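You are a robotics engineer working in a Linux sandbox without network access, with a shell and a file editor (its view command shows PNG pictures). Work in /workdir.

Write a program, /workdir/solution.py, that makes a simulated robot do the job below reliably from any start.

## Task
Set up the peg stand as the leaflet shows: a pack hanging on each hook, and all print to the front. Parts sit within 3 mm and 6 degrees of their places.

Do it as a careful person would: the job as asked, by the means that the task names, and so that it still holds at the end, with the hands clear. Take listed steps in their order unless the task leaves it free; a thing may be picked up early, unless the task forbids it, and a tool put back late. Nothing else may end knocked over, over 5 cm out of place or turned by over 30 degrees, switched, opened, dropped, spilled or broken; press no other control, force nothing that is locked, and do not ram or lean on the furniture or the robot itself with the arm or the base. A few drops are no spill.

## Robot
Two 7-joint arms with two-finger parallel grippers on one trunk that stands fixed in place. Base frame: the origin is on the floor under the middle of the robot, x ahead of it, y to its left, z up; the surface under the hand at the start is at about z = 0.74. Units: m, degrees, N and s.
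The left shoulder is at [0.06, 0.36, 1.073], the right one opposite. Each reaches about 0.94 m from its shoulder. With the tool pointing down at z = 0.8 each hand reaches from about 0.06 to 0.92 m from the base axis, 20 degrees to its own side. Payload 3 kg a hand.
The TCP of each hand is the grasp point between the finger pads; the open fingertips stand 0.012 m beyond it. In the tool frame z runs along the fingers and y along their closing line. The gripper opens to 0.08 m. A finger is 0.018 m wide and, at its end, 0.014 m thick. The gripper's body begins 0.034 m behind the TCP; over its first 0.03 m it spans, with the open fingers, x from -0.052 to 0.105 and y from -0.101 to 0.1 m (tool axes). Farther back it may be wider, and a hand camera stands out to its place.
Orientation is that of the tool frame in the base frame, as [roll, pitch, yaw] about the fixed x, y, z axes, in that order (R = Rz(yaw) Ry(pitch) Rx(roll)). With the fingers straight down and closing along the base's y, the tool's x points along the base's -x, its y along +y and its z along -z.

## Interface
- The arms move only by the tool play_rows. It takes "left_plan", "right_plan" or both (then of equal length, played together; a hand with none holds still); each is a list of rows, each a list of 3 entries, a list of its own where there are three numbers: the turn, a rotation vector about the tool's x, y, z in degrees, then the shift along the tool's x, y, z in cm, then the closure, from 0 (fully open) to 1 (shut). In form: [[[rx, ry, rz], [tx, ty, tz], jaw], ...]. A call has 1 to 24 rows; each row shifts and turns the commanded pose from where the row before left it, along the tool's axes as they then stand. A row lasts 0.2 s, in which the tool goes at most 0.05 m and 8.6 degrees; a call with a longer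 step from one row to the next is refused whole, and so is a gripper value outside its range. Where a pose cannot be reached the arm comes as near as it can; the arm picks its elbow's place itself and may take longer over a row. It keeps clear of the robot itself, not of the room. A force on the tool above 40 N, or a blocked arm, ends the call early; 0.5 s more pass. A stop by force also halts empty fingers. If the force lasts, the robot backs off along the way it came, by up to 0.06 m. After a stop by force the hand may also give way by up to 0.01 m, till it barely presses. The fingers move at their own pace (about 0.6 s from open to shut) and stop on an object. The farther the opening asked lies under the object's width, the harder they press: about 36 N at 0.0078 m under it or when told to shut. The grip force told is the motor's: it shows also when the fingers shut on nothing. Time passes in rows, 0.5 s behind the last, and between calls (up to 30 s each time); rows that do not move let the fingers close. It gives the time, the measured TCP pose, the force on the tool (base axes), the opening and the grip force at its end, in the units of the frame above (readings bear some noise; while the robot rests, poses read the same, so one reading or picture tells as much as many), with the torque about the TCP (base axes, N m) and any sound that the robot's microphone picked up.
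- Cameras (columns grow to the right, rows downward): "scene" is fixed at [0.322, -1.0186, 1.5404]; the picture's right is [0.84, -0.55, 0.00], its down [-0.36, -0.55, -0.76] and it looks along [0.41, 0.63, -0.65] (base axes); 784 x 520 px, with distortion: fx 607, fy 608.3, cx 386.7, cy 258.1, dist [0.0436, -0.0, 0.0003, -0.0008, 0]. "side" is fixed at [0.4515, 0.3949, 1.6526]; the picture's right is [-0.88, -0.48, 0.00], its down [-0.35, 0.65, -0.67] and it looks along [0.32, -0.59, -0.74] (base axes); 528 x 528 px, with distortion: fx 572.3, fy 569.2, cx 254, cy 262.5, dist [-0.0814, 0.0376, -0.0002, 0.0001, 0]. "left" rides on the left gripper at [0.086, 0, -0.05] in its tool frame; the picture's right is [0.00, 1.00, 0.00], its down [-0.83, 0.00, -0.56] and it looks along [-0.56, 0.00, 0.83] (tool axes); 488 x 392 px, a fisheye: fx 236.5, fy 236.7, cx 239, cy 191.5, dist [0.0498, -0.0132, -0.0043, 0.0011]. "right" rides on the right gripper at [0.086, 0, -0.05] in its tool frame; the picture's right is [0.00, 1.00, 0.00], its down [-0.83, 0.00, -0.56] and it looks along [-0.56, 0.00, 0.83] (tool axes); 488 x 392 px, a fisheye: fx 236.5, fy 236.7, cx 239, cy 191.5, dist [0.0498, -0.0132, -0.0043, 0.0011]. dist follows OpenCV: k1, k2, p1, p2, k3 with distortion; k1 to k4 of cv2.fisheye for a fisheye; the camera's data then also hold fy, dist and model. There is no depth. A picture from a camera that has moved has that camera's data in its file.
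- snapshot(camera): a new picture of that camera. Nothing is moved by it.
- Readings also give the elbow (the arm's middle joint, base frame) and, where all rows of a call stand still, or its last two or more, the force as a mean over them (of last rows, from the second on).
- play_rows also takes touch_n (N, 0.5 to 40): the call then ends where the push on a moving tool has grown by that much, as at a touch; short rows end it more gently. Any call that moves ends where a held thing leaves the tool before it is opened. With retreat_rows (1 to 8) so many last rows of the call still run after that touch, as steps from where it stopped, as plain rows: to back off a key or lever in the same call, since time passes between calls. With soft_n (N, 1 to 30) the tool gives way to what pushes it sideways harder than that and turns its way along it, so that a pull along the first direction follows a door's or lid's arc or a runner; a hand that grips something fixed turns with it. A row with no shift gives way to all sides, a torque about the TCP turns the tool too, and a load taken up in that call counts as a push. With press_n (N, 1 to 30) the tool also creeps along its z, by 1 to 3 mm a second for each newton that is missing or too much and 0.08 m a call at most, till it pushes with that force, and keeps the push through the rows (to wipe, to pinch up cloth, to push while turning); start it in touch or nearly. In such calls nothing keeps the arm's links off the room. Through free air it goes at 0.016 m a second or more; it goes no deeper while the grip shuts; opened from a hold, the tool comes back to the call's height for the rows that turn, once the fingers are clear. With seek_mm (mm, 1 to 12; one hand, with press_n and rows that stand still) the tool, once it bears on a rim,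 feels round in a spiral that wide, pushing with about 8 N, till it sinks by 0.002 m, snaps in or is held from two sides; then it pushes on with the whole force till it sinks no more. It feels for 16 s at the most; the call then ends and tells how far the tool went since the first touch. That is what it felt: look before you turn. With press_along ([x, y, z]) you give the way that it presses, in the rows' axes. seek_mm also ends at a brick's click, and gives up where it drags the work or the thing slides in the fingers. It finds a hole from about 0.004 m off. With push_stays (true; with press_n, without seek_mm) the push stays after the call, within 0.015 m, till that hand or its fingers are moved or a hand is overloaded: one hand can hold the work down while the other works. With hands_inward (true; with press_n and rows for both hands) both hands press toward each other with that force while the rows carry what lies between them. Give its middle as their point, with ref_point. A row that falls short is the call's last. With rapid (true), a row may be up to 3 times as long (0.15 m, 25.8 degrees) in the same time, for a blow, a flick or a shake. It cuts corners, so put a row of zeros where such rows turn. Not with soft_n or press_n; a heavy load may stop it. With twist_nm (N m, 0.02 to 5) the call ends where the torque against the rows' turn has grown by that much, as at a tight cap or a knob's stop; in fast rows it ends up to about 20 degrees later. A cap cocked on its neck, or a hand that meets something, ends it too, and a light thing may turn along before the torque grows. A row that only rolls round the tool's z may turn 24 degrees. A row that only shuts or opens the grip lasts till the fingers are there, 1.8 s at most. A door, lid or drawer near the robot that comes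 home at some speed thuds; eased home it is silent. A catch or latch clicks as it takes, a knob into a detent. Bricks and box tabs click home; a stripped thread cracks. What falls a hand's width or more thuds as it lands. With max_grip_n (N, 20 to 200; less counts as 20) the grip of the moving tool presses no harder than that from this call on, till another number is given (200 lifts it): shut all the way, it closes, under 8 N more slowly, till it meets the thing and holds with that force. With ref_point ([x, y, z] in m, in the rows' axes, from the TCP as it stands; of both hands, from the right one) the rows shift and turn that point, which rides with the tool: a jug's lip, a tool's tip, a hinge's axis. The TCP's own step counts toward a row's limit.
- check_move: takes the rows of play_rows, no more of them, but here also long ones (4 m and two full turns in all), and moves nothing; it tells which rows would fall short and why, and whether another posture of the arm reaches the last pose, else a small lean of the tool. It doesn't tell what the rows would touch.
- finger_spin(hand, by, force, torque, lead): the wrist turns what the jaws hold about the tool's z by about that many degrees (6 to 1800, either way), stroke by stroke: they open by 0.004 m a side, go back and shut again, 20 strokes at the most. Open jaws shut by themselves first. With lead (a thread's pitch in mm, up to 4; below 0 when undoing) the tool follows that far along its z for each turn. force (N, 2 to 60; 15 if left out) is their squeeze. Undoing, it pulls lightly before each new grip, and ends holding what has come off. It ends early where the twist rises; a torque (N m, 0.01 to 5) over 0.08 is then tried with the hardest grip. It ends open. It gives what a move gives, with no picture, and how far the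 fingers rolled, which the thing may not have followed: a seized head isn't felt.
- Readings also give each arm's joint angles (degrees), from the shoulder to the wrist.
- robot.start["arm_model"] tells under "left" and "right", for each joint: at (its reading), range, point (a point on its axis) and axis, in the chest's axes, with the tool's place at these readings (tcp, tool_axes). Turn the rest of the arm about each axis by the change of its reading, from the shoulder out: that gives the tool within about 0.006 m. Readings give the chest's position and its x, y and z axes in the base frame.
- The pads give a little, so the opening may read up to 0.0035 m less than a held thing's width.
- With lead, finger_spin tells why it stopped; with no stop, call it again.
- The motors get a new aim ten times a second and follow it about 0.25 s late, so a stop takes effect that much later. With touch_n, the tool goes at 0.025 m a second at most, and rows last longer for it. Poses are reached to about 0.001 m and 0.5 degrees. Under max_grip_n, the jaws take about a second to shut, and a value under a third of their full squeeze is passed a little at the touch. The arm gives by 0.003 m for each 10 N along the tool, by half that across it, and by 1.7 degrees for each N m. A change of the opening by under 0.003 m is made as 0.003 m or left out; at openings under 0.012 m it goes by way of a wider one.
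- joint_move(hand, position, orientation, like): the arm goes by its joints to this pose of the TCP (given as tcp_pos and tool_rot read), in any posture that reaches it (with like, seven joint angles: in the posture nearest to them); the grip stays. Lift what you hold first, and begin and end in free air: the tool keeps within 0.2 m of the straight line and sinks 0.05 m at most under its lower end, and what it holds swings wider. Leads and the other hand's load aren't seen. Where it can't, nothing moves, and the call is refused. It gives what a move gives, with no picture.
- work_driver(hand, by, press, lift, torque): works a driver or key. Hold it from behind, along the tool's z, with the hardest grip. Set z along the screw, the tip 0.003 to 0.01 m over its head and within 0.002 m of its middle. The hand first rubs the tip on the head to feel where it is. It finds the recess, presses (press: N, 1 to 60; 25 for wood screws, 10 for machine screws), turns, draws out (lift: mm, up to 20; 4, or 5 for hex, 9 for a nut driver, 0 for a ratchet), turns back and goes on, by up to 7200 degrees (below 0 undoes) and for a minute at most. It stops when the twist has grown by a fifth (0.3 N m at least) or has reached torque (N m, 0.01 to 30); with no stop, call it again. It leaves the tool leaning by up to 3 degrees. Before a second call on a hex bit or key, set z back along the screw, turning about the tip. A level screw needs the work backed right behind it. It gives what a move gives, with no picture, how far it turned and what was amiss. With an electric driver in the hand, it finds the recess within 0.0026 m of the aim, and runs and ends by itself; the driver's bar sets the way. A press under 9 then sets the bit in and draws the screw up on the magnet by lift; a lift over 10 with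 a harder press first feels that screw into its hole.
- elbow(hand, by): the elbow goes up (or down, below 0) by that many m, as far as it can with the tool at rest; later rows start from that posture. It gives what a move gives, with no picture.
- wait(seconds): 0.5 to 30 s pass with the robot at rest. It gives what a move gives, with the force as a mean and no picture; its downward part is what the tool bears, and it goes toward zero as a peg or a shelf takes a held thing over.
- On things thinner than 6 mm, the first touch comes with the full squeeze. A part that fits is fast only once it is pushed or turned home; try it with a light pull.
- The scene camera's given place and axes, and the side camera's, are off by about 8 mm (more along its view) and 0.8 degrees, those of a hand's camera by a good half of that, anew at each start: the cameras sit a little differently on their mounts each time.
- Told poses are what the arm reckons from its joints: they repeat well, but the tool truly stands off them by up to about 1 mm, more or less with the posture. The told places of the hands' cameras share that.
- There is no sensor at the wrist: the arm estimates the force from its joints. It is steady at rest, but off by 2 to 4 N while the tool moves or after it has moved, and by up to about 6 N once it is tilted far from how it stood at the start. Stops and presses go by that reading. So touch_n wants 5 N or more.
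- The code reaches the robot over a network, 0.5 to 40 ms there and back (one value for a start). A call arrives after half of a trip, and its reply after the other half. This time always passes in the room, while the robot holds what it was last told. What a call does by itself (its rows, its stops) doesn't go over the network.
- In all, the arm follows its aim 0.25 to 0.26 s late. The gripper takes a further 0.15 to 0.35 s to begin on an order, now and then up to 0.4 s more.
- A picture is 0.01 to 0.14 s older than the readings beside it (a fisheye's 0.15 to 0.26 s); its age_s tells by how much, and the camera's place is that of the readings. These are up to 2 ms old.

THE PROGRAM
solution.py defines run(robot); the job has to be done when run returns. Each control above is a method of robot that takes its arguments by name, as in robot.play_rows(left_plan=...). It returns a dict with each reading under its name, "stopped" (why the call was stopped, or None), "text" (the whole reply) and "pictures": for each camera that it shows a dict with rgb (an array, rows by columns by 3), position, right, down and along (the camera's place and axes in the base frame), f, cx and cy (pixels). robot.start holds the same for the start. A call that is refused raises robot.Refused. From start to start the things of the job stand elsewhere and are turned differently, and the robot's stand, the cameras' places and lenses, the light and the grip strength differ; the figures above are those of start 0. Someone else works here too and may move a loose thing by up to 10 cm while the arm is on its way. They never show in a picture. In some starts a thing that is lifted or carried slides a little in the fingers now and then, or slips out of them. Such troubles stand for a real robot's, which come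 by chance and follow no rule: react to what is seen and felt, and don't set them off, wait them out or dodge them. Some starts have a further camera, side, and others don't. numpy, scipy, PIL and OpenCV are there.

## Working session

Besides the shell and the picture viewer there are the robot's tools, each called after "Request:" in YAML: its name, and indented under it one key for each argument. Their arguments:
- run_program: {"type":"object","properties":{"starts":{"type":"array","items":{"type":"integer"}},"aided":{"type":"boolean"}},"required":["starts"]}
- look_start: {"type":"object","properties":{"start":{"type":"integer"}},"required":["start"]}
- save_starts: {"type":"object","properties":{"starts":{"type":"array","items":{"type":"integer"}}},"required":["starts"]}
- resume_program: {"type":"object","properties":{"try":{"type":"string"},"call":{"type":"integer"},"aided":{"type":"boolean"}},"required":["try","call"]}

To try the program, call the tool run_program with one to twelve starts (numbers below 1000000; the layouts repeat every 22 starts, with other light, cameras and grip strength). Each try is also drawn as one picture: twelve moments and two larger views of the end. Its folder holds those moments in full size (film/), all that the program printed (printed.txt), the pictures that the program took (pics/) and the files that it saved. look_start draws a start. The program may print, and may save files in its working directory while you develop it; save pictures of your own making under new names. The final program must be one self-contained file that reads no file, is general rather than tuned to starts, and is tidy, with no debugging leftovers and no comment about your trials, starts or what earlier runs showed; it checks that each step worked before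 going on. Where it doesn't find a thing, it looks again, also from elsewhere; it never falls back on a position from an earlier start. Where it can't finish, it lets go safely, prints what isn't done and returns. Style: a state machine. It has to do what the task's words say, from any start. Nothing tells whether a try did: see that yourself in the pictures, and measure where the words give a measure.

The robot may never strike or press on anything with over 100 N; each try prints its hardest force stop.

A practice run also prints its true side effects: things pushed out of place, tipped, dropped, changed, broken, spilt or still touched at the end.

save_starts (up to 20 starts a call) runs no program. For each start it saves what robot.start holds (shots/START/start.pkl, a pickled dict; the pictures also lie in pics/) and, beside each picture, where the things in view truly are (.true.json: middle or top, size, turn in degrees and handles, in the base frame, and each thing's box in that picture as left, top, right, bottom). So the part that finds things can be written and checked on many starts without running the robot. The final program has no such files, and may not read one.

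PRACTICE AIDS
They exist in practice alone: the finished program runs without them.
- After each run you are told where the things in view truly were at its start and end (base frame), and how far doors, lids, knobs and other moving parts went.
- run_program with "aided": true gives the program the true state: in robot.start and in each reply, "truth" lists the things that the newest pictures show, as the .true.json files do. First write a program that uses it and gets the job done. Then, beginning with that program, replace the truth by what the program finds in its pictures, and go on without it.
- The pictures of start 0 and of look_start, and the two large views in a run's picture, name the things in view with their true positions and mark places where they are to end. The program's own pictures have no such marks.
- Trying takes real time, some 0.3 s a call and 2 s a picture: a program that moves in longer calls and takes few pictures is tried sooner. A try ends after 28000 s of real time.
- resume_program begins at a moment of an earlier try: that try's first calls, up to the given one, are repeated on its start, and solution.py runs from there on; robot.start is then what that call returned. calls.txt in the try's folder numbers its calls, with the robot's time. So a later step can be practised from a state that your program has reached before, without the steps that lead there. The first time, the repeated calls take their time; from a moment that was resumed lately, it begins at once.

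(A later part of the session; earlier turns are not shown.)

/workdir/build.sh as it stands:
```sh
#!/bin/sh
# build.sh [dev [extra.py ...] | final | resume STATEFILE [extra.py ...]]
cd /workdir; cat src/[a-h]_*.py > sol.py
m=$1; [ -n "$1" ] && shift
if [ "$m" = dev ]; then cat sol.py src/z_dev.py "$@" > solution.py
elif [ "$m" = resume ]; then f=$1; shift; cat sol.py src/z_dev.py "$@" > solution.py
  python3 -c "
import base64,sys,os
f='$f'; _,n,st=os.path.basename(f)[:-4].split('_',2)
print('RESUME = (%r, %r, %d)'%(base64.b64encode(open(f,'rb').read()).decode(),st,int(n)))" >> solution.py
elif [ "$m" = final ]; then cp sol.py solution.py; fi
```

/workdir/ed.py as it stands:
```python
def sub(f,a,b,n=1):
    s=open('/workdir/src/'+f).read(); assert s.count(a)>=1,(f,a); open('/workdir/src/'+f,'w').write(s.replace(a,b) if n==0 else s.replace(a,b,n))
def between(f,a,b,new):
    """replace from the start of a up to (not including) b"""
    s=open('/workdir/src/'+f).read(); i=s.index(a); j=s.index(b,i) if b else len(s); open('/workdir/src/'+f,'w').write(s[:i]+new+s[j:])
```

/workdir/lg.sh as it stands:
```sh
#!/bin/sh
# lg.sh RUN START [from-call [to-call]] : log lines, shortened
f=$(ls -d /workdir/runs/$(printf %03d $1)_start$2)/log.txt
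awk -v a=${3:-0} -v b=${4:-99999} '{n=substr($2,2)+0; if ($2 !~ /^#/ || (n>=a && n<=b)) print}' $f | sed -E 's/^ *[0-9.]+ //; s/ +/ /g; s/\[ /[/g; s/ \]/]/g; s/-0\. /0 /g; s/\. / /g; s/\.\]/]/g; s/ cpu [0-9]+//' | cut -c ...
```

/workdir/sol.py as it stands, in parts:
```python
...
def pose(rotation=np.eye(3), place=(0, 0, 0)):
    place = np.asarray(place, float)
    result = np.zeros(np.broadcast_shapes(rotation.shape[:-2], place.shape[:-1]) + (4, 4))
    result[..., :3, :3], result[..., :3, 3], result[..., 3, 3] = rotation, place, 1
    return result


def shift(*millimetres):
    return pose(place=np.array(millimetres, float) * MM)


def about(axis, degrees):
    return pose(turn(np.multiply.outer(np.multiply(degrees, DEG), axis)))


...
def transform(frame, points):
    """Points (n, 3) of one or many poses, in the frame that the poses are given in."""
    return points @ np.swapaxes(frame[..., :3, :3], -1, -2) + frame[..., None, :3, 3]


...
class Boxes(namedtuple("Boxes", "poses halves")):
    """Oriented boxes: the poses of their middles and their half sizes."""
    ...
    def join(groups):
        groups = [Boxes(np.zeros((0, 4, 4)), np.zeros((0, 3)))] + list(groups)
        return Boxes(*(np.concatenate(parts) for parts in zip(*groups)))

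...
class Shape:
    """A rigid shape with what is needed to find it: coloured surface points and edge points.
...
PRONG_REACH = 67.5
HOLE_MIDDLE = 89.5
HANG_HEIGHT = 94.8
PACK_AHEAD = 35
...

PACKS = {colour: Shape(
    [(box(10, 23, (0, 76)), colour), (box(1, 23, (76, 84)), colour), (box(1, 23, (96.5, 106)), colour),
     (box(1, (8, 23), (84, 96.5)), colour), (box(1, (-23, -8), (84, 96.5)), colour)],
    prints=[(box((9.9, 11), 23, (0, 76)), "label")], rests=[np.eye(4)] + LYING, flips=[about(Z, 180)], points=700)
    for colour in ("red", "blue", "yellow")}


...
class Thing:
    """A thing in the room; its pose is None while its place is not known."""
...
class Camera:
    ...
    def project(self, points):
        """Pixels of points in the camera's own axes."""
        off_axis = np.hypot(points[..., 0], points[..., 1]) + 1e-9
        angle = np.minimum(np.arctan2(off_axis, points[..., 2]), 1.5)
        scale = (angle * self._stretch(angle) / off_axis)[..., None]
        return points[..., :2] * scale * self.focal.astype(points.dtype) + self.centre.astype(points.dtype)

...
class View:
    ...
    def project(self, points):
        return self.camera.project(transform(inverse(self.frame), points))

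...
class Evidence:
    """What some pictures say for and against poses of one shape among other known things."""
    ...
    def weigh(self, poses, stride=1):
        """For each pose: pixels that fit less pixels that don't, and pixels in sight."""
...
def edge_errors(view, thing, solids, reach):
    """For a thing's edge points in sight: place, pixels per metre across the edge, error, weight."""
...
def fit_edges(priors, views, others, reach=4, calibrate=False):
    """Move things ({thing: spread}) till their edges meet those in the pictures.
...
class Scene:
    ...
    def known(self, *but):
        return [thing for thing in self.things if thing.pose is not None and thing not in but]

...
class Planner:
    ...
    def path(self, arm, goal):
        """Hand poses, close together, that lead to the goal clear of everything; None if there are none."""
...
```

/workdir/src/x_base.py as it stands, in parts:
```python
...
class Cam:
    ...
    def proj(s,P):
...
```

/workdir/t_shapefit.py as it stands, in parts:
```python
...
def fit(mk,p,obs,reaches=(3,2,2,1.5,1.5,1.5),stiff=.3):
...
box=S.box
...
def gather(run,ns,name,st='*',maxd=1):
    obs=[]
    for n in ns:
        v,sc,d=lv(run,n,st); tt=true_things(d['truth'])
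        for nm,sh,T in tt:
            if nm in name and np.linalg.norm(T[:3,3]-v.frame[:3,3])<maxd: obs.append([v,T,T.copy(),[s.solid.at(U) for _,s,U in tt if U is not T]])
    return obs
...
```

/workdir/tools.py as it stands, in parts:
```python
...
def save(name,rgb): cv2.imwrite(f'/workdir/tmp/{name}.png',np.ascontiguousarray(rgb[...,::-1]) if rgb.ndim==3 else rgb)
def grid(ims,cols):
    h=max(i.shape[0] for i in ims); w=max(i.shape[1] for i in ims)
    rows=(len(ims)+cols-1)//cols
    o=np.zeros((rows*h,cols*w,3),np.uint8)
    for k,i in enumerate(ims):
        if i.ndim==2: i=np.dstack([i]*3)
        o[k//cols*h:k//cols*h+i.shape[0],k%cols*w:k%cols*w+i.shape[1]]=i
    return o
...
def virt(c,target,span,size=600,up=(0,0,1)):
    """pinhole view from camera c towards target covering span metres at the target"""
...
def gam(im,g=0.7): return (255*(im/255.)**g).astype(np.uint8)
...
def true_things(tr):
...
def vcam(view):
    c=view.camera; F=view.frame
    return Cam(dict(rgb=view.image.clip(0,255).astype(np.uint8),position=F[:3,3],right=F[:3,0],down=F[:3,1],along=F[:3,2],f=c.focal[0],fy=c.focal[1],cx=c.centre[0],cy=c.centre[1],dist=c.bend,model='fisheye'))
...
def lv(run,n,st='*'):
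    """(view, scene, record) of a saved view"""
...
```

```bash
cd /workdir && ./lg.sh 12 10 29 420 | grep -v -E 'CHOOSE|PLAN' | cut -c1-135
```

```text
#31 follow hook [9] True [1.65, 1.65] moved [-1.1 0.2 0.4 -0.2 0.1 0.3] ERR [-0.8 -0.4 0.3] yaw 0.5 tilt 0.2/1
#35 follow hook [10, 9] True [1.65, 1.64] moved [0.1 -0.1 0.4 0.1 -0.1 0] ERR [-0.7 -0.4 0.6] yaw 0.5 tilt 0.3/1
#39 follow hook [11, 10, 9] True [1.43, 1.43] moved [-0.1 0.2 0.1 -0.2 0 -0.2] ERR [-0.8 -0.1 0.7] yaw 0.3 tilt 0.4/1
#41 jaws right 0 {'max_grip_n': 200} -> 0.0064 F [0.6 -0.4 -0.4]
#44 follow hook [12] True [1.0, 1.0] moved [-0.4 0.1 1.1 -1 -0.4 0.4] ERR [-1 0.2 1.7] yaw 0.9 tilt 1.3/1
#44 route bar lean0 right 
#44 PUT ('hook', 2)
#47 follow hook [13] True [1.01, 1.02] moved [-0.1 0.5 -0.6 0.2 -0.2 -0.4] ERR [-0.7 0.4 1.2] yaw -0.3 tilt 0.2/1
#49 follow hook [14] True [1.09, 1.09] moved [0 0.4 -0.6 -0.1 0 0] ERR [-0.8 0.8 0.6] yaw -0.3 tilt 0.2/1
#53 follow hook [15] True [0.81, 0.77] moved [-0.1 0.2 -0.4 -0.2 0.2 0.1] ERR [-0.7 1.3 0.5] yaw 0.2 tilt 0.3/1
#56 feel right False left [0.4 0.2 2.5 0.1 0.1 -0] F [-2 -2 4.2]
#58 follow hook [16] True [0.68, 0.71] moved [-0.2 0.2 -0.3 -0.2 0 -0.2] ERR [-0.6 0.8 -0.2] yaw -0.2 tilt 0.3/1
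#60 CHECK ('hook', 2)
#62 follow hook [17] True [1.36, 1.38] moved [0.4 -1.9 3 0.2 -0.8 0.1] ERR [-0.1 -1.1 2.4] yaw -0.2 tilt 0.9/0
#62 measure hook [17] met 0.87 moved [0 0 0.4 -0.3 0.1 0] ERR [-0.1 -1.2 2.8] yaw -0.2 tilt 0.9/0
#62 measure frame [17] met 0.66 moved [0 0.3 -0.3 0.1 0.1 -0] ERR [-0.3 0.4 0.2] yaw -0.1 tilt 0.1/0
#68 follow hook [18, 19] True [1.38, 1.38] moved [-0.3 1 -2.5 -0.3 -1.1 -0.1] ERR [0 -0.4 0] yaw -0.3 tilt 1.9/0
#68 measure hook [18, 19] met 0.69 moved [0 0.1 -0.3 -0.1 0 0] ERR [0 -0.3 -0.3] yaw -0.3 tilt 2.0/0
#68 measure frame [18, 19] met 0.68 moved [0 0 -0.1 0 0 0] ERR [-0.1 0.2 0.4] yaw -0.1 tilt 0.0/0
#68 route origin lean0 right x[0 2 21] from[0 -50 87] cam[0 9 5] | bar lean0 right 
#68 PICK ('hook', 1)
#73 follow hook [20] True [1.35, 1.55] moved [-0.3 -1.2 0.2 -0.4 0.2 0.6] ERR [0 -1.8 0] yaw 0.6 tilt 0.3/1
#77 follow hook [21, 20] True [1.45, 1.45] moved [0.1 0.2 0.4 -0.1 -0.1 0.3] ERR [0.1 -1.8 0.3] yaw 0.9 tilt 0.5/1
#81 follow hook [22, 21, 20] True [1.04, 1.04] moved [0.1 0.3 0.5 -0.1 0 -1.2] ERR [0.1 -0.9 0.8] yaw -0.3 tilt 0.6/1
#83 jaws right 0 {'max_grip_n': 200} -> 0.0064 F [-1.2 -0.8 -0.2]
#86 follow hook [23] True [0.81, 0.83] moved [0.6 0.3 -0.1 1.7 0.2 0] ERR [0.6 -1.2 1] yaw -0.0 tilt 1.1/0
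#86 route bar lean0 right 
#86 PUT ('hook', 1)
#89 follow hook [24] True [0.85, 0.84] moved [0 -0.9 -1.2 -2.7 0.3 0.3] ERR [0.2 -2.2 -0.8] yaw 0.3 tilt 2.5/1
#91 follow hook [25] True [0.84, 0.82] moved [0 0 0.1 0 0 -0] ERR [0.2 -2.1 -0.6] yaw 0.2 tilt 2.5/1
#91 measure frame [25] met 0.79 moved [-0.2 -1.2 -0.5 0.1 0.2 0.1] ERR [0.2 -1.3 0.1] yaw 0.0 tilt 0.3/0
#95 follow hook [26] True [0.89, 0.84] moved [0.1 0 -0.1 0.1 -0.1 0.1] ERR [-0.1 -2.1 -0.6] yaw -0.2 tilt 0.2/2
#98 feel right False left [0.1 0.1 2.8 -0.1 -0.1 -0.2] F [-4.1 -1 4.1]
#100 follow hook [27] False [0.56, 0.59] moved [0 0 0 0 0 0] ERR [0.4 -2 -0.1] yaw -0.3 tilt 0.0/2
#100 follow hook [27] True [0.56, 1.01] moved [-0.4 -5.7 -32.8 -17.8 -0.2 -0.2] ERR [0 -9.1 -32.8] yaw -0.4 tilt 17.8/2
#102 CHECK ('hook', 1)
#104 follow hook [28] True [0.65, 1.07] moved [-3.2 2.2 4.4 9.1 -4.1 0.2] ERR [-2.7 -6 -30.7] yaw -0.6 tilt 9.6/1
#104 measure hook [28] met 0.49 moved [0 -0.4 3.2 2.2 0.4 0.1] ERR [-2.8 -6.3 -27.3] yaw -0.7 tilt 7.5/1
#104 measure frame [28] met 0.75 moved [0.3 -0.1 0.1 -0.1 -0.1 -0] ERR [0 -1 0.3] yaw -0.1 tilt 0.2/0
#110 follow hook [29, 30] False [0.12, 0.34] moved [0 0 0 0 0 0] ERR [-2.6 -5 -27.1] yaw -0.8 tilt 7.6/1
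#110 measure hook [29, 30] met 0.16 moved [1.6 1.6 2.2 1.8 0 -0.7] ERR [-1 -2.9 -24.8] yaw -1.6 tilt 6.1/1
#110 measure frame [29, 30] met 0.71 moved [-0.1 -0.1 -0.2 0 0 -0] ERR [0.2 0.1 0.3] yaw -0.2 tilt 0.1/0
#110 route origin lean0 right x[0 -4 21] from[0 34 94] cam[0 -9 3] | bar lean0 right 
#110 PICK ('hook', 1)
#114 follow hook [31] True [0.69, 1.8] moved [1.2 8.4 0.1 4.8 3.1 1.8] ERR [-0.1 5.1 -23.1] yaw 0.0 tilt 0.8/1
#118 follow hook [32, 31] True [1.21, 1.43] moved [-0.7 -5.1 23 -0.2 -0.3 0.1] ERR [-0.8 -0.1 -0.3] yaw 0.1 tilt 1.1/1
#118 TROUBLE the hook has moved
#118 RECOVER ('hook', 1)
#125 follow hook [33, 34] True [1.4, 1.4] moved [0.8 -1.3 0.8 0.7 -0.7 -1.2] ERR [-0.2 -0.2 -0] yaw -1.1 tilt 1.9/1
#125 measure hook [33, 34] met 0.67 moved [0 0.3 -0.4 -0.3 0.2 -0.2] ERR [-0.2 0.2 -0.3] yaw -1.2 tilt 1.6/1
#125 measure frame [33, 34] met 0.69 moved [0.1 0 0.1 0 0 0] ERR [-0.1 0.5 0.2] yaw -0.1 tilt 0.1/0
#125 route origin lean0 right x[0 2 21] from[0 -50 87] cam[0 9 5] | bar lean0 right 
#125 PICK ('hook', 0)
#129 follow hook [35] True [1.48, 1.46] moved [-0.7 -0.7 0.2 0.1 0.1 -0.1] ERR [-0.3 -0.4 0.1] yaw -1.3 tilt 0.2/1
#133 follow hook [36, 35] True [1.37, 1.45] moved [0.3 -0.3 -0.1 -0.5 0 2.1] ERR [0 -1.8 0] yaw 0.8 tilt 0.3/1
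#137 follow hook [37, 36, 35] True [1.01, 1.01] moved [0 -0.1 0 -0.2 0 -0] ERR [0.1 -1.9 0.1] yaw 0.8 tilt 0.5/1
#139 jaws right 0 {'max_grip_n': 200} -> 0.0064 F [0.9 -2.4 -0.2]
#142 follow hook [38] True [0.79, 0.65] moved [0.5 0.3 -0.1 1.3 -0.1 -0.4] ERR [0.1 -1 -0] yaw -0.3 tilt 0.9/0
#142 route bar lean0 right 
#142 PUT ('hook', 0)
#145 follow hook [39] True [0.67, 0.63] moved [-0.1 0 -0.5 0.6 0.4 0.3] ERR [0.4 -0.4 0.1] yaw 0.1 tilt 0.7/1
#147 follow hook [40] True [0.69, 0.65] moved [0 -0.1 -0.2 0.2 0.1 0.1] ERR [0.4 -0.5 -0] yaw 0.2 tilt 0.9/1
#151 follow hook [41] True [0.66, 0.63] moved [0.1 0 0.2 0.2 -0.1 0.1] ERR [0.1 -0.7 -0.2] yaw -0.3 tilt 0.2/2
#156 follow hook [42] False [0.56, 0.58] moved [0 0 0 0 0 0] ERR [0.5 -1.2 -0.3] yaw 0.2 tilt 0.3/2
#156 follow hook [42] True [0.56, 0.95] moved [0.1 19.7 -82.5 43 -0.1 -0] ERR [0.7 21.9 -81.5] yaw 0.1 tilt 43.3/2
#158 CHECK ('hook', 0)
#160 follow hook [43] False [0.11, 0.38] moved [0 0 0 0 0 0] ERR [0.7 21.9 -81.5] yaw 0.1 tilt 43.3/1
#160 LOST hook (0.8006 -0.1464 0.8222)[43.3 -0.3 0.1]
#160 TROUBLE the hook didn't stay where it was put
#160 RECOVER ('hook', 0)
#160 SEARCH ('hook', 0)
#169 find hook [44, 45, 46] [1.36] (0.7997 -0.1652 0.9058)[0.4 -0.7 0.2] ERR [-0.2 -0.3 0.4] yaw 0.2 tilt 0.8/1
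#169 route origin lean0 right y[-5 0 81] from[-26 0 97] cam[10 0 3] | prong lean0 right 
#169 PICK ('red pack', 0)
#174 follow red pack [47] True [1.16, 1.17] moved [0.1 -1 -0.5 0.1 0 1.4] ERR [-0.6 -1.4 0.2] yaw 0.7 tilt 0.1/0
#178 follow red pack [48, 47] True [1.1, 1.1] moved [-0.1 0 0.3 0 0.1 -0.1] ERR [-0.6 -1.5 0.5] yaw 0.5 tilt 0.2/0
#182 follow red pack [49, 48, 47] True [1.07, 1.07] moved [0.5 0.4 1.1 0.3 -0.3 -0.2] ERR [-0.4 -1.3 1.5] yaw 0.4 tilt 0.4/0
#184 jaws right 0 {'max_grip_n': 20} -> 0.0447 F [-1.2 -1.7 2]
#187 follow red pack [50] True [1.06, 1.11] moved [-2.3 -3 -1.1 -1.2 1.5 0.1] ERR [-1.6 -3.2 0.7] yaw 0.2 tilt 1.5/0
#187 route prong lean0 right 
#187 PUT ('red pack', 0)
#192 follow red pack [51] True [1.56, 1.58] moved [3.6 -0.4 0.7 -0.3 -2.6 0] ERR [-1.9 -0.4 0.5] yaw -0.4 tilt 2.6/1
#194 follow red pack [52] True [1.54, 1.54] moved [0 0.1 0 0 0 -0] ERR [-1.9 -0.4 0.5] yaw -0.4 tilt 2.6/1
#194 measure frame [52] met 0.43 moved [0.1 0.1 -1.2 0 -0.3 -0.4] ERR [-0.4 -0.5 -0.5] yaw -0.5 tilt 0.2/0
#197 follow red pack [53] True [1.56, 1.55] moved [0 -0.1 -0.2 -0.1 0 -0.1] ERR [-2.3 -1 1.1] yaw -0.5 tilt 0.3/1
#197 measure frame [53] met 0.55 moved [-0.8 0 1.3 -0.2 0.3 0.5] ERR [-0.7 -0.4 1] yaw -0.0 tilt 0.1/0
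#201 follow red pack [54] True [1.76, 1.64] moved [-0.6 0.1 -1.5 0.1 0.2 -0] ERR [-2 -0.6 -1] yaw 0.0 tilt 0.1/1
#201 measure frame [54] met 0.47 moved [0.2 -0.1 0 0.1 -0.3 -0] ERR [-1.1 -0.7 0.8] yaw -0.1 tilt 0.2/0
#205 CHECK ('red pack', 0)
#207 follow red pack [55] True [1.16, 1.52] moved [0.2 -1.3 -1 -0.4 1 -0.2] ERR [-2.2 -1.1 0.4] yaw -0.2 tilt 0.7/1
#207 measure red pack [55] met 0.74 moved [0 0 0 0 0 0] ERR [-2.2 -1.1 0.4] yaw -0.2 tilt 0.7/1
#207 measure frame [55] met 0.62 moved [-0.3 0.1 -0.5 0.1 0.3 -0] ERR [-0.8 -0.8 0.6] yaw -0.1 tilt 0.1/0
#207 route origin lean0 right y[-5 0 81] from[-26 0 97] cam[10 0 3] | prong lean0 right 
#207 PICK ('blue pack', 1)
#212 follow blue pack [56] True [1.7, 1.72] moved [0.8 0.1 -0.3 -0.1 -0.2 0.5] ERR [1.2 0.8 0.4] yaw -0.3 tilt 0.2/0
#216 follow blue pack [57, 56] True [1.7, 1.7] moved [-0.4 0 0.8 0 0.3 -0.1] ERR [1 0.8 1.2] yaw -0.4 tilt 0.4/0
#220 follow blue pack [58, 57, 56] True [1.69, 1.7] moved [0 0.1 0.5 0 0.2 -0.2] ERR [1.3 0.9 1.6] yaw -0.6 tilt 0.7/0
#222 jaws right 0 {'max_grip_n': 20} -> 0.0441 F [-1.6 -2.4 -0.3]
#225 follow blue pack [59] True [1.67, 1.66] moved [1.1 0.8 -3.3 0.1 0.8 0] ERR [2.7 0.9 -1] yaw -0.5 tilt 1.5/0
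#225 route prong lean0 right 
#225 PUT ('blue pack', 1)
#229 follow blue pack [60] True [1.58, 1.59] moved [0 0.5 -0.6 0.3 -0.3 -0.1] ERR [-3.4 -0.5 -2.8] yaw -0.3 tilt 0.7/1
#231 follow blue pack [61] True [1.58, 1.59] moved [0 0 -0.1 0 -0.1 0] ERR [-3.4 -0.5 -2.8] yaw -0.2 tilt 0.7/1
#235 follow blue pack [62] True [1.5, 1.48] moved [-0.8 -0.2 -2.6 0.3 -1.3 0.3] ERR [-5.1 -0.5 -4.8] yaw 0.3 tilt 1.4/2
#235 measure frame [62] met 0.59 moved [0.4 0.2 1.2 0.1 -0.1 -0.1] ERR [-0.5 -0.8 1.1] yaw -0.1 tilt 0.1/0
#238 follow blue pack [63] True [1.56, 1.47] moved [0.2 -0.1 0.6 -0.9 0.1 -0.1] ERR [-5.8 -0.5 -3.9] yaw -0.3 tilt 1.1/3
#242 CHECK ('blue pack', 1)
#244 follow blue pack [64] True [0.55, 1.5] moved [13.2 0.5 -4 -0.1 -4.4 0] ERR [0.9 -1.1 -1.8] yaw 0.2 tilt 4.5/0
#244 measure blue pack [64] met 0.63 moved [0.1 0.3 0 0.2 0 -0.2] ERR [0.9 -0.9 -1.7] yaw 0.1 tilt 4.5/0
#244 measure frame [64] met 0.59 moved [0.1 0 -0.1 0.1 0 0] ERR [-0.7 -0.6 0.9] yaw 0.0 tilt 0.1/0
#251 follow blue pack [65, 66] True [1.45, 1.46] moved [-5.6 -0.2 2.5 0 4 0.8] ERR [-0.1 -0.6 0.4] yaw 0.7 tilt 0.4/0
#251 measure blue pack [65, 66] met 0.52 moved [-0.2 0 0.3 0.1 0 -0] ERR [-0.3 -0.6 0.7] yaw 0.6 tilt 0.4/0
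#251 measure frame [65, 66] met 0.77 moved [0 0 -0.1 0 0 -0] ERR [0.2 0.1 0.3] yaw -0.2 tilt 0.1/0
#251 route origin lean0 right y[-5 0 81] from[-26 0 97] cam[10 0 3] | prong lean0 right 
#251 PICK ('blue pack', 1)
#255 follow blue pack [67] True [1.37, 1.48] moved [-3.5 -0.2 -1.6 -0.1 0.9 -0.6] ERR [-3 -0.7 -0.9] yaw 0.0 tilt 0.6/0
#259 follow blue pack [68, 67] True [1.47, 1.49] moved [2 -0.1 0 0 -1.3 -0.1] ERR [-2.2 -0.9 -0.9] yaw -0.1 tilt 0.8/0
#263 follow blue pack [69, 68, 67] True [1.57, 1.57] moved [0 0 0.3 0 -0.1 0.1] ERR [-2.2 -0.8 -0.6] yaw 0.0 tilt 0.9/0
#265 jaws right 0 {'max_grip_n': 20} -> 0.0435 F [-0.2 -0.7 1.2]
#268 follow blue pack [70] True [1.56, 1.58] moved [-0.5 -0.6 -0.6 0 -1 -0.2] ERR [-2.5 -0.2 -1.9] yaw -0.2 tilt 1.9/1
#268 route prong lean0 right 
#268 PUT ('blue pack', 1)
#271 follow blue pack [71] True [1.56, 1.57] moved [-0.2 -0.2 -0.6 0 -0.3 0.1] ERR [-3.9 0.1 -2.6] yaw -0.1 tilt 0.4/2
#273 follow blue pack [72] True [1.55, 1.55] moved [0 0 -0.1 0 -0.1 -0] ERR [-4 0.1 -1.7] yaw -0.1 tilt 0.4/2
#277 follow blue pack [73] True [1.66, 1.64] moved [0 0.2 -0.2 -0.1 0 0.1] ERR [-4.1 -0.9 -2.2] yaw 0.1 tilt 0.3/2
#281 CHECK ('blue pack', 1)
#283 follow blue pack [74] True [0.99, 1.64] moved [3.6 1.2 -3.7 -0.2 0 0.1] ERR [-2.7 -0.4 -2.1] yaw 0.2 tilt 0.1/1
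#283 measure blue pack [74] met 0.69 moved [0.1 0.2 -0.1 0.2 -0.1 -0.1] ERR [-2.7 -0.3 -2.2] yaw 0.1 tilt 0.1/1
#283 measure frame [74] met 0.61 moved [0.3 0.1 -0.1 -0.3 -0.1 0] ERR [-0.6 -0.8 0.9] yaw -0.0 tilt 0.1/0
#289 follow blue pack [75, 76] True [1.35, 1.33] moved [4.1 -0.3 3.7 -0.5 -1.5 -0.3] ERR [0.5 0.6 0.8] yaw -0.3 tilt 1.5/1
#289 measure blue pack [75, 76] met 0.52 moved [-0.8 -0.3 0.9 -0.1 0.2 -0] ERR [-0.1 0.4 1.7] yaw -0.3 tilt 1.3/1
#289 measure frame [75, 76] met 0.72 moved [0 0 -0.1 0 0 0] ERR [-0.1 0 0.1] yaw -0.1 tilt 0.0/0
#289 route origin lean0 right y[-5 0 81] from[-26 0 97] cam[10 0 3] | prong lean0 right 
#289 PICK ('blue pack', 1)
#294 follow blue pack [77] True [1.51, 1.51] moved [-2.6 -0.2 -4 0.5 0.5 0.6] ERR [-2.3 -0.2 -2.3] yaw 0.2 tilt 0.8/1
#298 follow blue pack [78, 77] True [1.49, 1.42] moved [-0.1 -0.2 -0.5 -0.1 0 -0.1] ERR [-2.4 -0.4 -2.8] yaw 0.2 tilt 0.8/1
#302 follow blue pack [79, 78, 77] True [1.59, 1.59] moved [0.7 0.2 -0.3 0.1 -0.5 -0.2] ERR [-2.2 -0.2 -3.2] yaw -0.0 tilt 1.3/1
#304 jaws right 0 {'max_grip_n': 20} -> 0.0435 F [-3 -0.4 1]
#307 follow blue pack [80] True [1.62, 1.59] moved [0.5 -0.6 1.8 -0.1 -1.3 -0.3] ERR [-3.2 -0.4 -2.1] yaw -0.1 tilt 2.7/1
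#307 route prong lean0 right 
#307 PUT ('blue pack', 1)
#310 follow blue pack [81] True [1.54, 1.54] moved [-0.1 -0.2 -0.2 -0.1 -0.1 -0] ERR [-4.2 -0.8 -2] yaw -0.2 tilt 0.3/2
#312 follow blue pack [82] True [1.57, 1.57] moved [0 -0.1 -0.1 -0.1 0 0] ERR [-4.3 -0.9 -2.2] yaw -0.1 tilt 0.3/2
#312 measure frame [82] met 0.74 moved [-1.1 -0.8 0.3 0 0 0.1] ERR [-1.1 -0.8 0.5] yaw 0.0 tilt 0.1/0
#316 follow blue pack [83] True [1.56, 1.56] moved [-0.1 0.4 -0.5 0.1 -0.1 0.3] ERR [-3.7 -0.3 -1.9] yaw -0.4 tilt 0.3/2
#320 CHECK ('blue pack', 1)
#322 follow blue pack [84] True [0.99, 1.51] moved [-8.5 -4 0.9 -3.1 7.6 1.4] ERR [-7.8 -1.8 2.4] yaw 1.4 tilt 8.2/1
#322 measure blue pack [84] met 0.54 moved [0.1 2.2 -1.9 1.4 -0.5 -0.7] ERR [-8.2 -1 0.6] yaw 0.9 tilt 7.3/1
#322 measure frame [84] met 0.63 moved [0.2 -0.1 -0.2 -0.1 -0.1 0.1] ERR [-0.6 -0.9 1] yaw 0.0 tilt 0.1/0
#329 follow blue pack [85, 86] True [1.28, 1.38] moved [16.8 2.1 -0.1 1.3 -8.3 -1.3] ERR [1.4 0.8 0.4] yaw -0.4 tilt 0.9/1
#329 measure blue pack [85, 86] met 0.44 moved [-1.9 0.1 1.3 0.5 0.7 -0.5] ERR [0.2 0.4 1.7] yaw -0.9 tilt 0.5/1
#329 measure frame [85, 86] met 0.70 moved [0.1 0 -0.2 0 0 0] ERR [-0.1 0.1 0.4] yaw -0.1 tilt 0.1/0
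#329 route origin lean0 right y[-5 0 81] from[-26 0 97] cam[10 0 3] | prong lean0 right 
#329 PICK ('blue pack', 1)
#333 follow blue pack [87] True [1.5, 1.54] moved [-3.1 -0.8 -4.8 -0.3 -0.2 0.9] ERR [-3 -0.2 -3.1] yaw -0.0 tilt 0.4/1
#337 follow blue pack [88, 87] True [1.54, 1.53] moved [2 -0.3 0.7 -0.2 -1.2 0.1] ERR [-2.1 -0.2 -2.4] yaw 0.1 tilt 1.6/1
#341 follow blue pack [89, 88, 87] True [1.57, 1.52] moved [-0.2 0.2 -0.1 0 0 -0.1] ERR [-2.4 -0.1 -2.5] yaw -0.0 tilt 1.6/1
#343 jaws right 0 {'max_grip_n': 20} -> 0.0432 F [-1.8 -0.8 0.4]
#346 follow blue pack [90] True [1.58, 1.58] moved [-0.3 -0.6 0.7 0 -0.8 -0.1] ERR [-3.4 -0.9 -2] yaw -0.1 tilt 2.3/1
#346 route prong lean0 right 
#346 PUT ('blue pack', 1)
#349 follow blue pack [91] True [1.58, 1.57] moved [0 0 -0.1 0 -0.1 0] ERR [-3.2 -0.8 -2.3] yaw -0.1 tilt 0.1/2
#351 follow blue pack [92] True [1.55, 1.55] moved [0 0 -0.1 0 0 0] ERR [-3.2 -0.9 -2.3] yaw -0.1 tilt 0.1/2
#351 measure frame [92] met 0.73 moved [-0.5 -1.1 0 -0.1 -0.1 0] ERR [-0.8 -0.8 0.2] yaw -0.1 tilt 0.1/0
#355 follow blue pack [93] True [1.62, 1.64] moved [-0.1 0.6 -0.6 0.1 -0.2 0.1] ERR [-4.7 0 -2.8] yaw -0.0 tilt 0.4/2
#359 CHECK ('blue pack', 1)
#361 follow blue pack [94] True [1.05, 1.57] moved [3.2 1.8 -5.4 0.4 -0.7 0.3] ERR [-3.3 -1.1 -3.7] yaw 0.3 tilt 0.9/1
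#361 measure blue pack [94] met 0.60 moved [0.2 0.1 -0.2 0.1 -0.2 -0] ERR [-3.2 -1 -3.9] yaw 0.3 tilt 1.1/1
#361 measure frame [94] met 0.64 moved [0 -0.1 -0.1 -0.2 -0.1 -0] ERR [-1 -0.7 0.7] yaw -0.0 tilt 0.1/0
#367 follow blue pack [95, 96] True [1.1, 1.3] moved [2.8 0.2 5.1 -0.2 -0.5 -0.8] ERR [-0.2 0.2 0.8] yaw -0.6 tilt 1.4/1
#367 measure blue pack [95, 96] met 0.45 moved [-0.2 -0.1 0.3 0.1 0 0.1] ERR [-0.5 0 1.1] yaw -0.5 tilt 1.4/1
#367 measure frame [95, 96] met 0.72 moved [0 0 -0.1 0 0 0] ERR [-0.3 0.1 0.2] yaw -0.1 tilt 0.1/0
#367 route origin lean0 right y[-5 0 81] from[-26 0 97] cam[10 0 3] | prong lean0 right 
#367 PICK ('blue pack', 1)
#372 follow blue pack [97] True [1.5, 1.51] moved [-3 -0.7 -4.4 0.1 0.5 0.5] ERR [-2.9 -0.8 -3.2] yaw -0.0 tilt 1.0/1
#376 follow blue pack [98, 97] True [1.4, 1.49] moved [-0.2 -0.4 1 -2.6 -1.8 179.9] ERR [-3.1 -1 -2.2] yaw 179.9 tilt 0.9/1
#376 TROUBLE the blue pack has moved
#376 RECOVER ('blue pack', 1)
#384 follow blue pack [99, 100] True [1.26, 1.27] moved [5.4 -2.3 0.4 6.3 -2.1 -178.4] ERR [0.2 -1.3 -1.5] yaw 1.4 tilt 3.7/1
#384 measure blue pack [99, 100] met 0.41 moved [-0.6 1.3 2.7 0.4 0.5 0.3] ERR [0 -0.4 1.2] yaw 1.6 tilt 3.1/1
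#384 measure frame [99, 100] met 0.74 moved [0 -0.1 -0.3 0 0 0] ERR [-0.2 -0.1 0.3] yaw -0.1 tilt 0.0/0
#384 route origin lean0 right y[-5 0 81] from[-26 0 97] cam[-10 0 -3] | prong lean0 right 
#384 PICK ('blue pack', 1)
#388 follow blue pack [101] True [1.39, 1.39] moved [3.6 2.2 -1.9 1.9 1.7 -1.5] ERR [5.2 0.1 -0.6] yaw 0.0 tilt 1.1/1
#392 follow blue pack [102, 101] True [1.39, 1.4] moved [0.1 0.1 0.9 0 -0.3 -0.1] ERR [5 0.1 0.3] yaw -0.1 tilt 1.4/1
#394 feel right False left [0.6 -0.2 2.2 -0.2 -0.5 -0] F [-1.5 -0.1 5.7]
#396 follow blue pack [103, 102, 101] True [1.4, 1.33] moved [-0.8 0.1 0.4 0 0.2 0.3] ERR [5.4 0.1 -0.3] yaw 0.2 tilt 1.3/1
#398 jaws right 0 {'max_grip_n': 20} -> 0.0435 F [-0.7 -1 3.2]
#401 follow blue pack [104] True [1.65, 1.46] moved [-0.1 2.2 0.7 1 1.5 -0.1] ERR [6 -0.1 0.5] yaw -0.1 tilt 1.5/2
#401 route prong lean0 right 
#401 PUT ('blue pack', 1)
#404 follow blue pack [105] True [1.66, 1.33] moved [-0.2 0 0 0 0.5 -0.1] ERR [6.9 1.2 0.6] yaw -0.2 tilt 0.3/1
#406 follow blue pack [106] True [1.66, 1.48] moved [0.1 0 0 0 -0.1 -0] ERR [7 1.2 0.6] yaw -0.2 tilt 0.3/1
#410 follow blue pack [107] True [1.6, 1.34] moved [0.4 0 0 0 -0.3 0] ERR [6.7 0.5 1.3] yaw -0.6 tilt 0.1/1
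#414 CHECK ('blue pack', 1)
#416 follow blue pack [108] True [1.36, 1.45] moved [-4.5 -0.2 -3.9 -0.6 2.4 0] ERR [4.1 0.4 -1.7] yaw -0.6 tilt 2.3/1
#416 measure blue pack [108] met 0.62 moved [0 0 -0.1 0 0 0.1] ERR [4.2 0.4 -1.8] yaw -0.5 tilt 2.4/1
#416 measure frame [108] met 0.72 moved [0.1 0 -0.6 -0.1 -0.1 -0] ERR [0.1 0.2 0.5] yaw 0.1 tilt 0.1/0
```

```bash
cd /workdir && cat >> tools.py <<'E'
def dotview(v,thing,others,target,span,size=450,gain=1.3):
    import sol as S
    c=vcam(v); c.rgb=v.rgb; w=virt(c,target,span,size,up=-c.R[:,1]); im=(gam(w.rgb,.8)*gain).clip(0,255).astype(np.uint8)
    p,g,e,wt=S.edge_errors(v,thing,S.Boxes.join([t.solid for t in others]+[thing.solid,v.robot_parts]),2)
    for q,ee,ww in zip(w.proj(p),e,wt):
        cv2.circle(im,tuple((q*16).astype(int)),22,(0,255,0) if abs(ee)<.5 and ww>.5 else (255,0,0) if ww>.5 else (255,0,255),-1,cv2.LINE_AA,4)
    return im
def tthing(d,name,near=None):
    import sol as S
    c=[(s,T) for nm,s,T in true_things(d['truth']) if nm==name]
    s,T=min(c,key=lambda q:np.linalg.norm(q[1][:3,3]-(d['hand'][:3,3] if near is None else near)))
    t=S.Thing(name,s); t.pose=T; return t
E
cat > tmp/a.py <<'E'
import sys; sys.path.insert(0,'/workdir')
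from tools import *
import sol as S
ims=[]
for n,c in ((49,'red'),(58,'blue'),(60,'blue'),(67,'blue'),(66,'blue'),(105,'blue')):
    v,sc,d=lv(12,n,'10'); t=tthing(d,c)
    ims.append(dotview(v,t,[],(t.pose@S.shift(0,0,70))[:3,3],.11,430))
save('a',grid(ims,3))
E
python3 tmp/a.py
```

```text
(no output)
```

View /workdir/tmp/a.png

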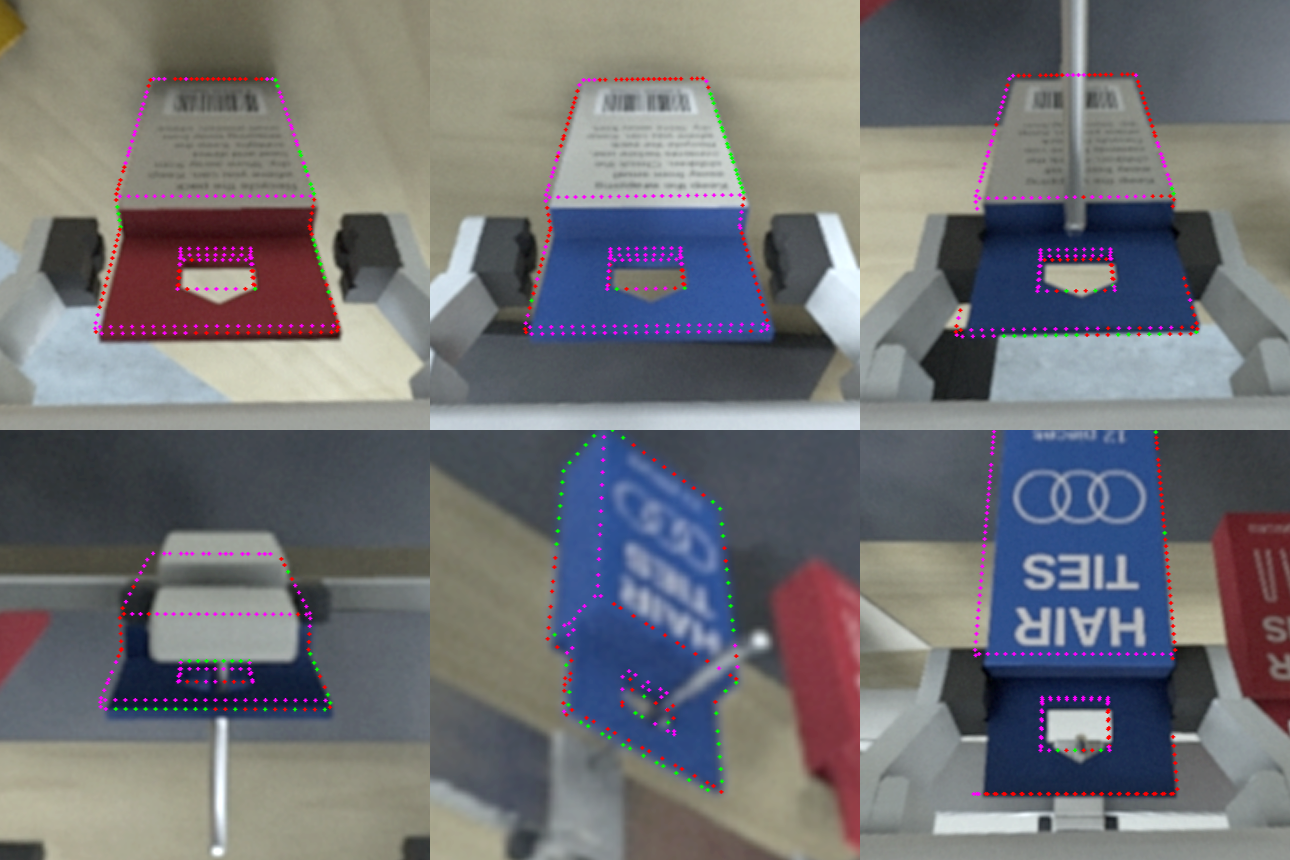

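```bash
cd /workdir && cat > tmp/b.py <<'E'
import sys; sys.path.insert(0,'/workdir')
from t_shapefit import *
def pack(p):
    y,tx=p['y'],p['tx']
    return S.Shape([(box(p['x'],y,(p['b'],p['t'])),'red'),(box(tx,y,(p['t'],p['h0'])),'red'),(box(tx,y,(p['apex'],p['top'])),'red')]
     +[(q,'red') for s in (1,-1) for q in (box(tx,(s*p['hy'],s*y),(p['h0'],p['apex'])),box(tx,(0,s*10.1),(0,4.5),S.shift(0,0,p['apex'])@S.about(S.X,-s*p['ang'])))],points=50)
for cols in (['red'],['blue']):
    p=dict(x=10.13,y=22.87,b=0.03,t=79.1,tx=1.07,h0=86.6,apex=99.1,top=106.03,hy=7.9,ang=28.)
    obs=gather(12,list(range(1,9))+list(range(47,109)),cols,'10',.3)+gather(12,range(1,110),cols,'1',.3)
    obs=[o for o in obs if abs(o[1][2,3]-.74)<.002 or abs(o[1][2,3]-.786)<.002]
    for o in obs: o[3]=o[3]
    fit(pack,p,obs,reaches=(4,3,3,2,2,1.5,1.5))
E
ls runs/012_start1/v*.pkl | wc -l; python3 tmp/b.py
```

```text
125
79 0.61 x 9.85 y 22.85 b 0.15 t 78.86 tx 1.06 h0 87.00 apex 98.96 top 106.71 hy 7.84 ang 27.82
79 0.76 x 9.76 y 22.82 b 0.03 t 78.53 tx 1.22 h0 86.89 apex 99.18 top 106.86 hy 8.06 ang 25.20
[0.01 0.02 0.16 0.11 0.01 0.11 0.12 0.1  0.03 0.78]
37 0.58 x 9.62 y 22.38 b 1.18 t 79.15 tx 0.93 h0 87.62 apex 99.19 top 107.03 hy 7.75 ang 28.13
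37 0.72 x 9.45 y 22.29 b 0.93 t 79.13 tx 1.13 h0 87.54 apex 99.71 top 107.12 hy 7.76 ang 29.36
[0.03 0.03 0.27 0.18 0.01 0.17 0.18 0.15 0.03 0.85]
```

```bash
cd /workdir && ./lg.sh 12 1 29 420 > tmp/l.txt; grep -n -E 'TROUBLE|LOST|STOP' tmp/l.txt | cut -c1-60 | head -12; awk '/TROUBLE/{for(i=NR-7;i<=NR;i++)k[i]=1} {a[NR]=$0} END{for(i=1;i<=NR;i++) if(k[i]&&n++<34) print a[i]}' tmp/l.txt | cut -c1-140
```

```text
35:#96 TROUBLE the hook keeps moving in the hand
58:#142 TROUBLE the hook doesn't go down on its seat
148:#296 STOP right stopped in row 24 (right hand): the forc
149:#296 TROUBLE the right arm was stopped: stopped in row 2
157:#303 TROUBLE the right arm has no free path
165:#311 TROUBLE the right arm has no free path
169:#314 STOP right F [-1.1, 2.8, 2.3] ['heard: thud']
171:#320 LOST blue pack (0.6295 -0.4255 0.7440)[0.2 1.7 72.2
174:#329 LOST red pack (0.7659 -0.0672 0.7872)[-0.6 0.8 0.3]
220:#401 TROUBLE the blue pack keeps moving in the hand
#84 PLAN ('hook', 1)
#84 route bar lean0 right 
#84 PUT ('hook', 1)
#87 follow hook [23] True [0.86, 0.97] moved [-1.3 0.4 -15.3 -0.1 1.8 0.2] ERR [-1.5 -1 -15] yaw 0.1 tilt 1.5/1
#89 follow hook [24] True [1.0, 0.98] moved [0.3 -0.1 0.7 0 0.2 -0.1] ERR [-1.3 -1.2 -14.2] yaw -0.0 tilt 1.8/1
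#92 follow hook [25] True [0.97, 0.95] moved [-2.9 0.3 -2.8 -0.2 4.5 0.2] ERR [-4.8 -1 -14.8] yaw 0.3 tilt 4.7/2
#95 follow hook [26] True [1.09, 1.08] moved [0.8 0 4.1 0 -0.7 -0.2] ERR [-2.6 -0.9 -11.7] yaw 0.0 tilt 0.9/7
#96 TROUBLE the hook keeps moving in the hand
#126 follow hook [34] True [1.05, 1.08] moved [0.2 0 0.7 0.1 0.2 0] ERR [0.5 -1.4 -2.9] yaw 0.7 tilt 0.5/8
#129 feel right True left [0.6 0.4 26.6 0.1 0.1 -0.2] F [1.9 1.5 1.8]
#131 follow hook [35] True [0.99, 1.0] moved [0.3 0.1 1 -0.2 0.1 0.1] ERR [0 -1.3 -1.1] yaw -0.2 tilt 0.2/8
#134 feel right True left [1.4 0 27.7 0 -0.2 -0.1] F [1.4 1.7 1.3]
#136 follow hook [36] True [1.09, 1.1] moved [0.1 0 0.4 0 0.1 -0] ERR [0.3 -0.9 -0.6] yaw -0.2 tilt 0.0/8
#139 feel right True left [0.8 0.4 28.1 0.1 0.4 0.3] F [1.3 1.8 0.3]
#141 follow hook [37] True [1.14, 1.11] moved [0 0 0.2 0 0 0] ERR [0.3 -0.9 -0.3] yaw 0.1 tilt 0.4/8
#142 TROUBLE the hook doesn't go down on its seat
#282 measure frame [72] met 0.53 moved [0.1 -0.2 0.4 -0.2 0.1 0.1] ERR [0.1 -1.2 1.1] yaw -0.1 tilt 0.2/0
#286 follow blue pack [73] False [0.38, 0.26] moved [0 0 0 0 0 0] ERR [-1.9 -1.6 -0.5] yaw -0.1 tilt 0.5/1
#286 follow blue pack [73] True [0.38, 1.3] moved [8 0.3 -18.6 -0.2 -5.6 0.1] ERR [0.9 -1.1 -19.3] yaw 0.0 tilt 5.3/1
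#286 measure frame [73] met 0.54 moved [0.8 -0.2 0.3 0 -0.4 -0.1] ERR [0.2 -1.3 1.1] yaw -0.2 tilt 0.2/0
#291 follow blue pack [74] True [0.86, 1.32] moved [-7.1 -0.6 17.4 0.1 4.7 -0] ERR [-3.2 -1.5 -1.4] yaw -0.3 tilt 4.1/4
#295 follow blue pack [75] True [1.49, 1.47] moved [-5.4 0.3 1.9 -6.1 0.3 -179.7] ERR [-5.3 -0.6 -0.1] yaw -179.7 tilt 3.9/0
#296 STOP right stopped in row 24 (right hand): the force on the tool passed its limit at 43 N (the readings are from after the stop); the c
#296 TROUBLE the right arm was stopped: stopped in row 24 (right hand): the force on the tool passed its limit at 43 N (the readings are fro
#296 RECOVER ('blue pack', 1)
#297 feel right True left [35.5 1.6 4.5 -2.8 -1.5 -106.8] F [-1.9 5.7 -1.9]
#302 follow blue pack [77, 76] True [1.02, 0.77] moved [5.1 1.2 4.7 1.6 -8 -179.3] ERR [0.7 -5.3 2.3] yaw 1.6 tilt 3.3/5
#302 CHOOSE ('blue pack', 1)
#302 PLAN ('blue pack', 1)
#302 route table (0.6299 -0.4250 0.7400)[0 0 60] right y[-5 0 81] from[-26 0 97] cam[10 0 3] | prong lean0 right 
#302 PUT ('blue pack', 1)
#303 TROUBLE the right arm has no free path
#303 RECOVER ('blue pack', 1)
#304 feel right True left [0.2 -0.1 -38.1 0 0 -0] F [1.2 2.5 -4.3]
```

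View /workdir/runs/012_start1/film.png

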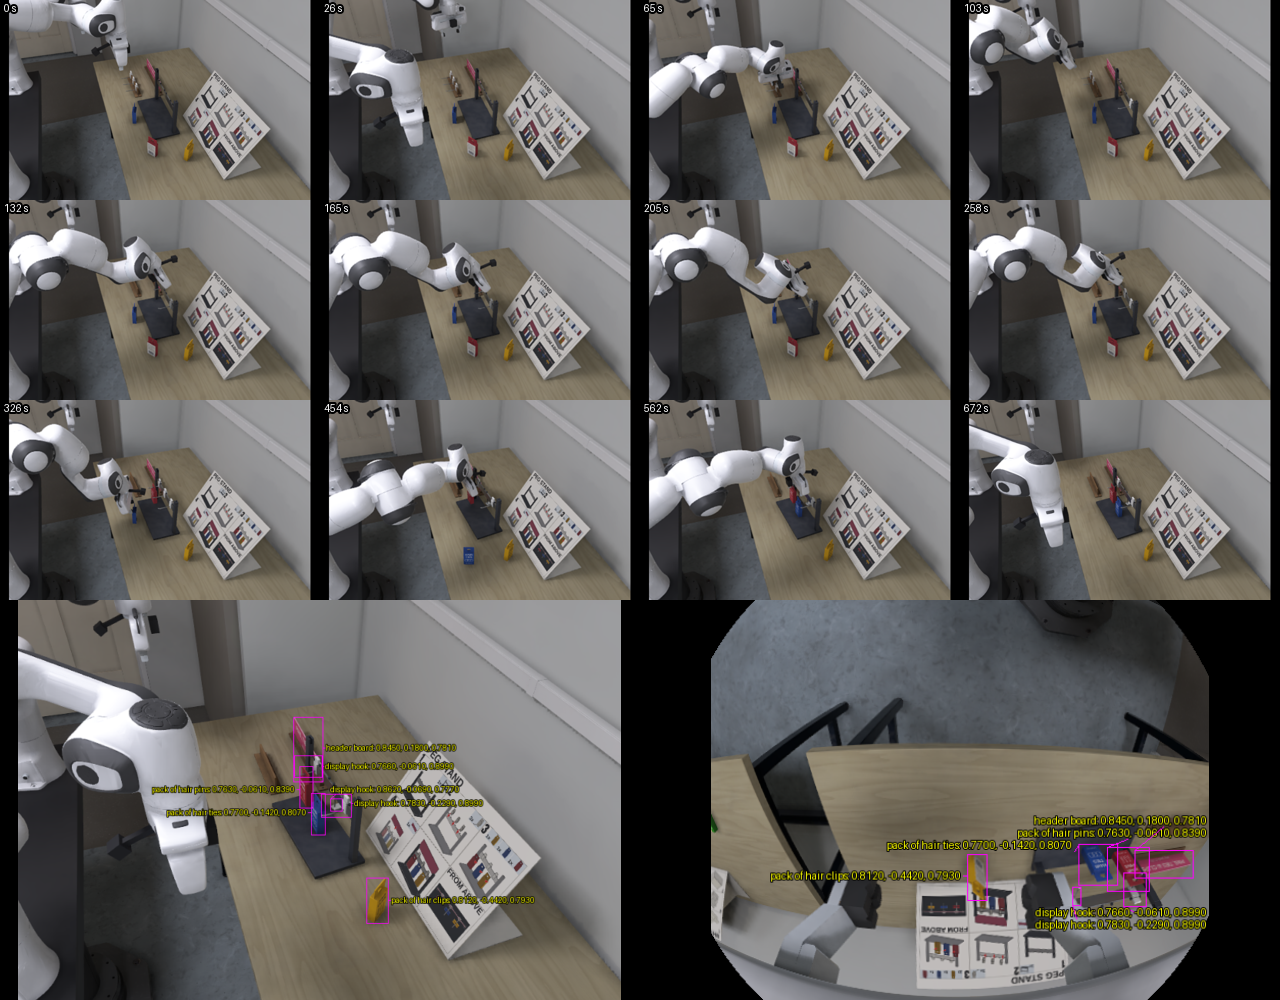

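```bash
cd /workdir && python3 - <<'E'
from ed import *
between('b_shapes.py','PACKS = {','    prints=','''PACKS = {colour: Shape(
    [(box(9.7, 22.6, (0, 78.2)), colour), (box(1.1, 22.6, (78.2, 86.4)), colour), (box(1.1, 22.6, (HOLE_TOP, 106.2)), colour)]
    + [(part, colour) for side in (-1, 1) for part in (
        box(1.1, (7.9 * side, 22.6 * side), (86.4, HOLE_TOP)),
        box(1.1, (0, 10 * side), (0, 4.5), shift(0, 0, HOLE_TOP) @ about(X, -27 * side)))],
''')
sub('b_shapes.py','prints=[(box((9.9, 11), 23, (0, 76)), "label")]','prints=[(box((9.6, 11), 23, (0, 78.2)), "label")]')
sub('b_shapes.py','HOLE_MIDDLE = 89.5\nHANG_HEIGHT = 94.8','HOLE_MIDDLE = 91.3\nHANG_HEIGHT = 96.2\nHOLE_TOP = 98.5')
E
./build.sh; cat > tmp/a.py <<'E'
import sys; sys.path.insert(0,'/workdir')
from tools import *
import sol as S
ims=[]
for n in (72,73,75):
    v,sc,d=lv(12,n,'1'); t=tthing(d,'blue'); S.fit_edges({t:S.FREE/2},[v],[],4)
    ims.append(dotview(v,t,[],(t.pose@S.shift(0,0,70))[:3,3],.11,400))
    ev=S.Evidence(t.shape,[v],sc.known(sc.packs[1]),sc.table); print(ev.weigh(t.pose@t.shape.flips))
    p=v.project(S.transform(t.pose,np.array([[10,10,50],[10,-12,30],[1,14,95]])*1e-3)).astype(int); print([[round(float(f[q[1],q[0]]),2) for f in v.features] for q in p])
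save('a',grid(ims,3))
E
python3 tmp/a.py
```

```text
(array([14280.35,  5085.93]), array([16015.99, 15976.14]))
[[-0.01, 0.04, -0.43], [-0.01, 0.05, -0.32], [-0.11, 0.34, -1.15]]
(array([0., 0.]), array([0., 0.]))
[[-0.02, 0.06, -0.41], [-0.02, 0.05, -0.02], [-0.02, 0.07, 0.2]]
(array([  0.  , 147.55]), array([  0.  , 147.55]))
[[-0.02, 0.05, -0.04], [-0.02, 0.04, 0.06], [-0.02, 0.07, 0.18]]
```

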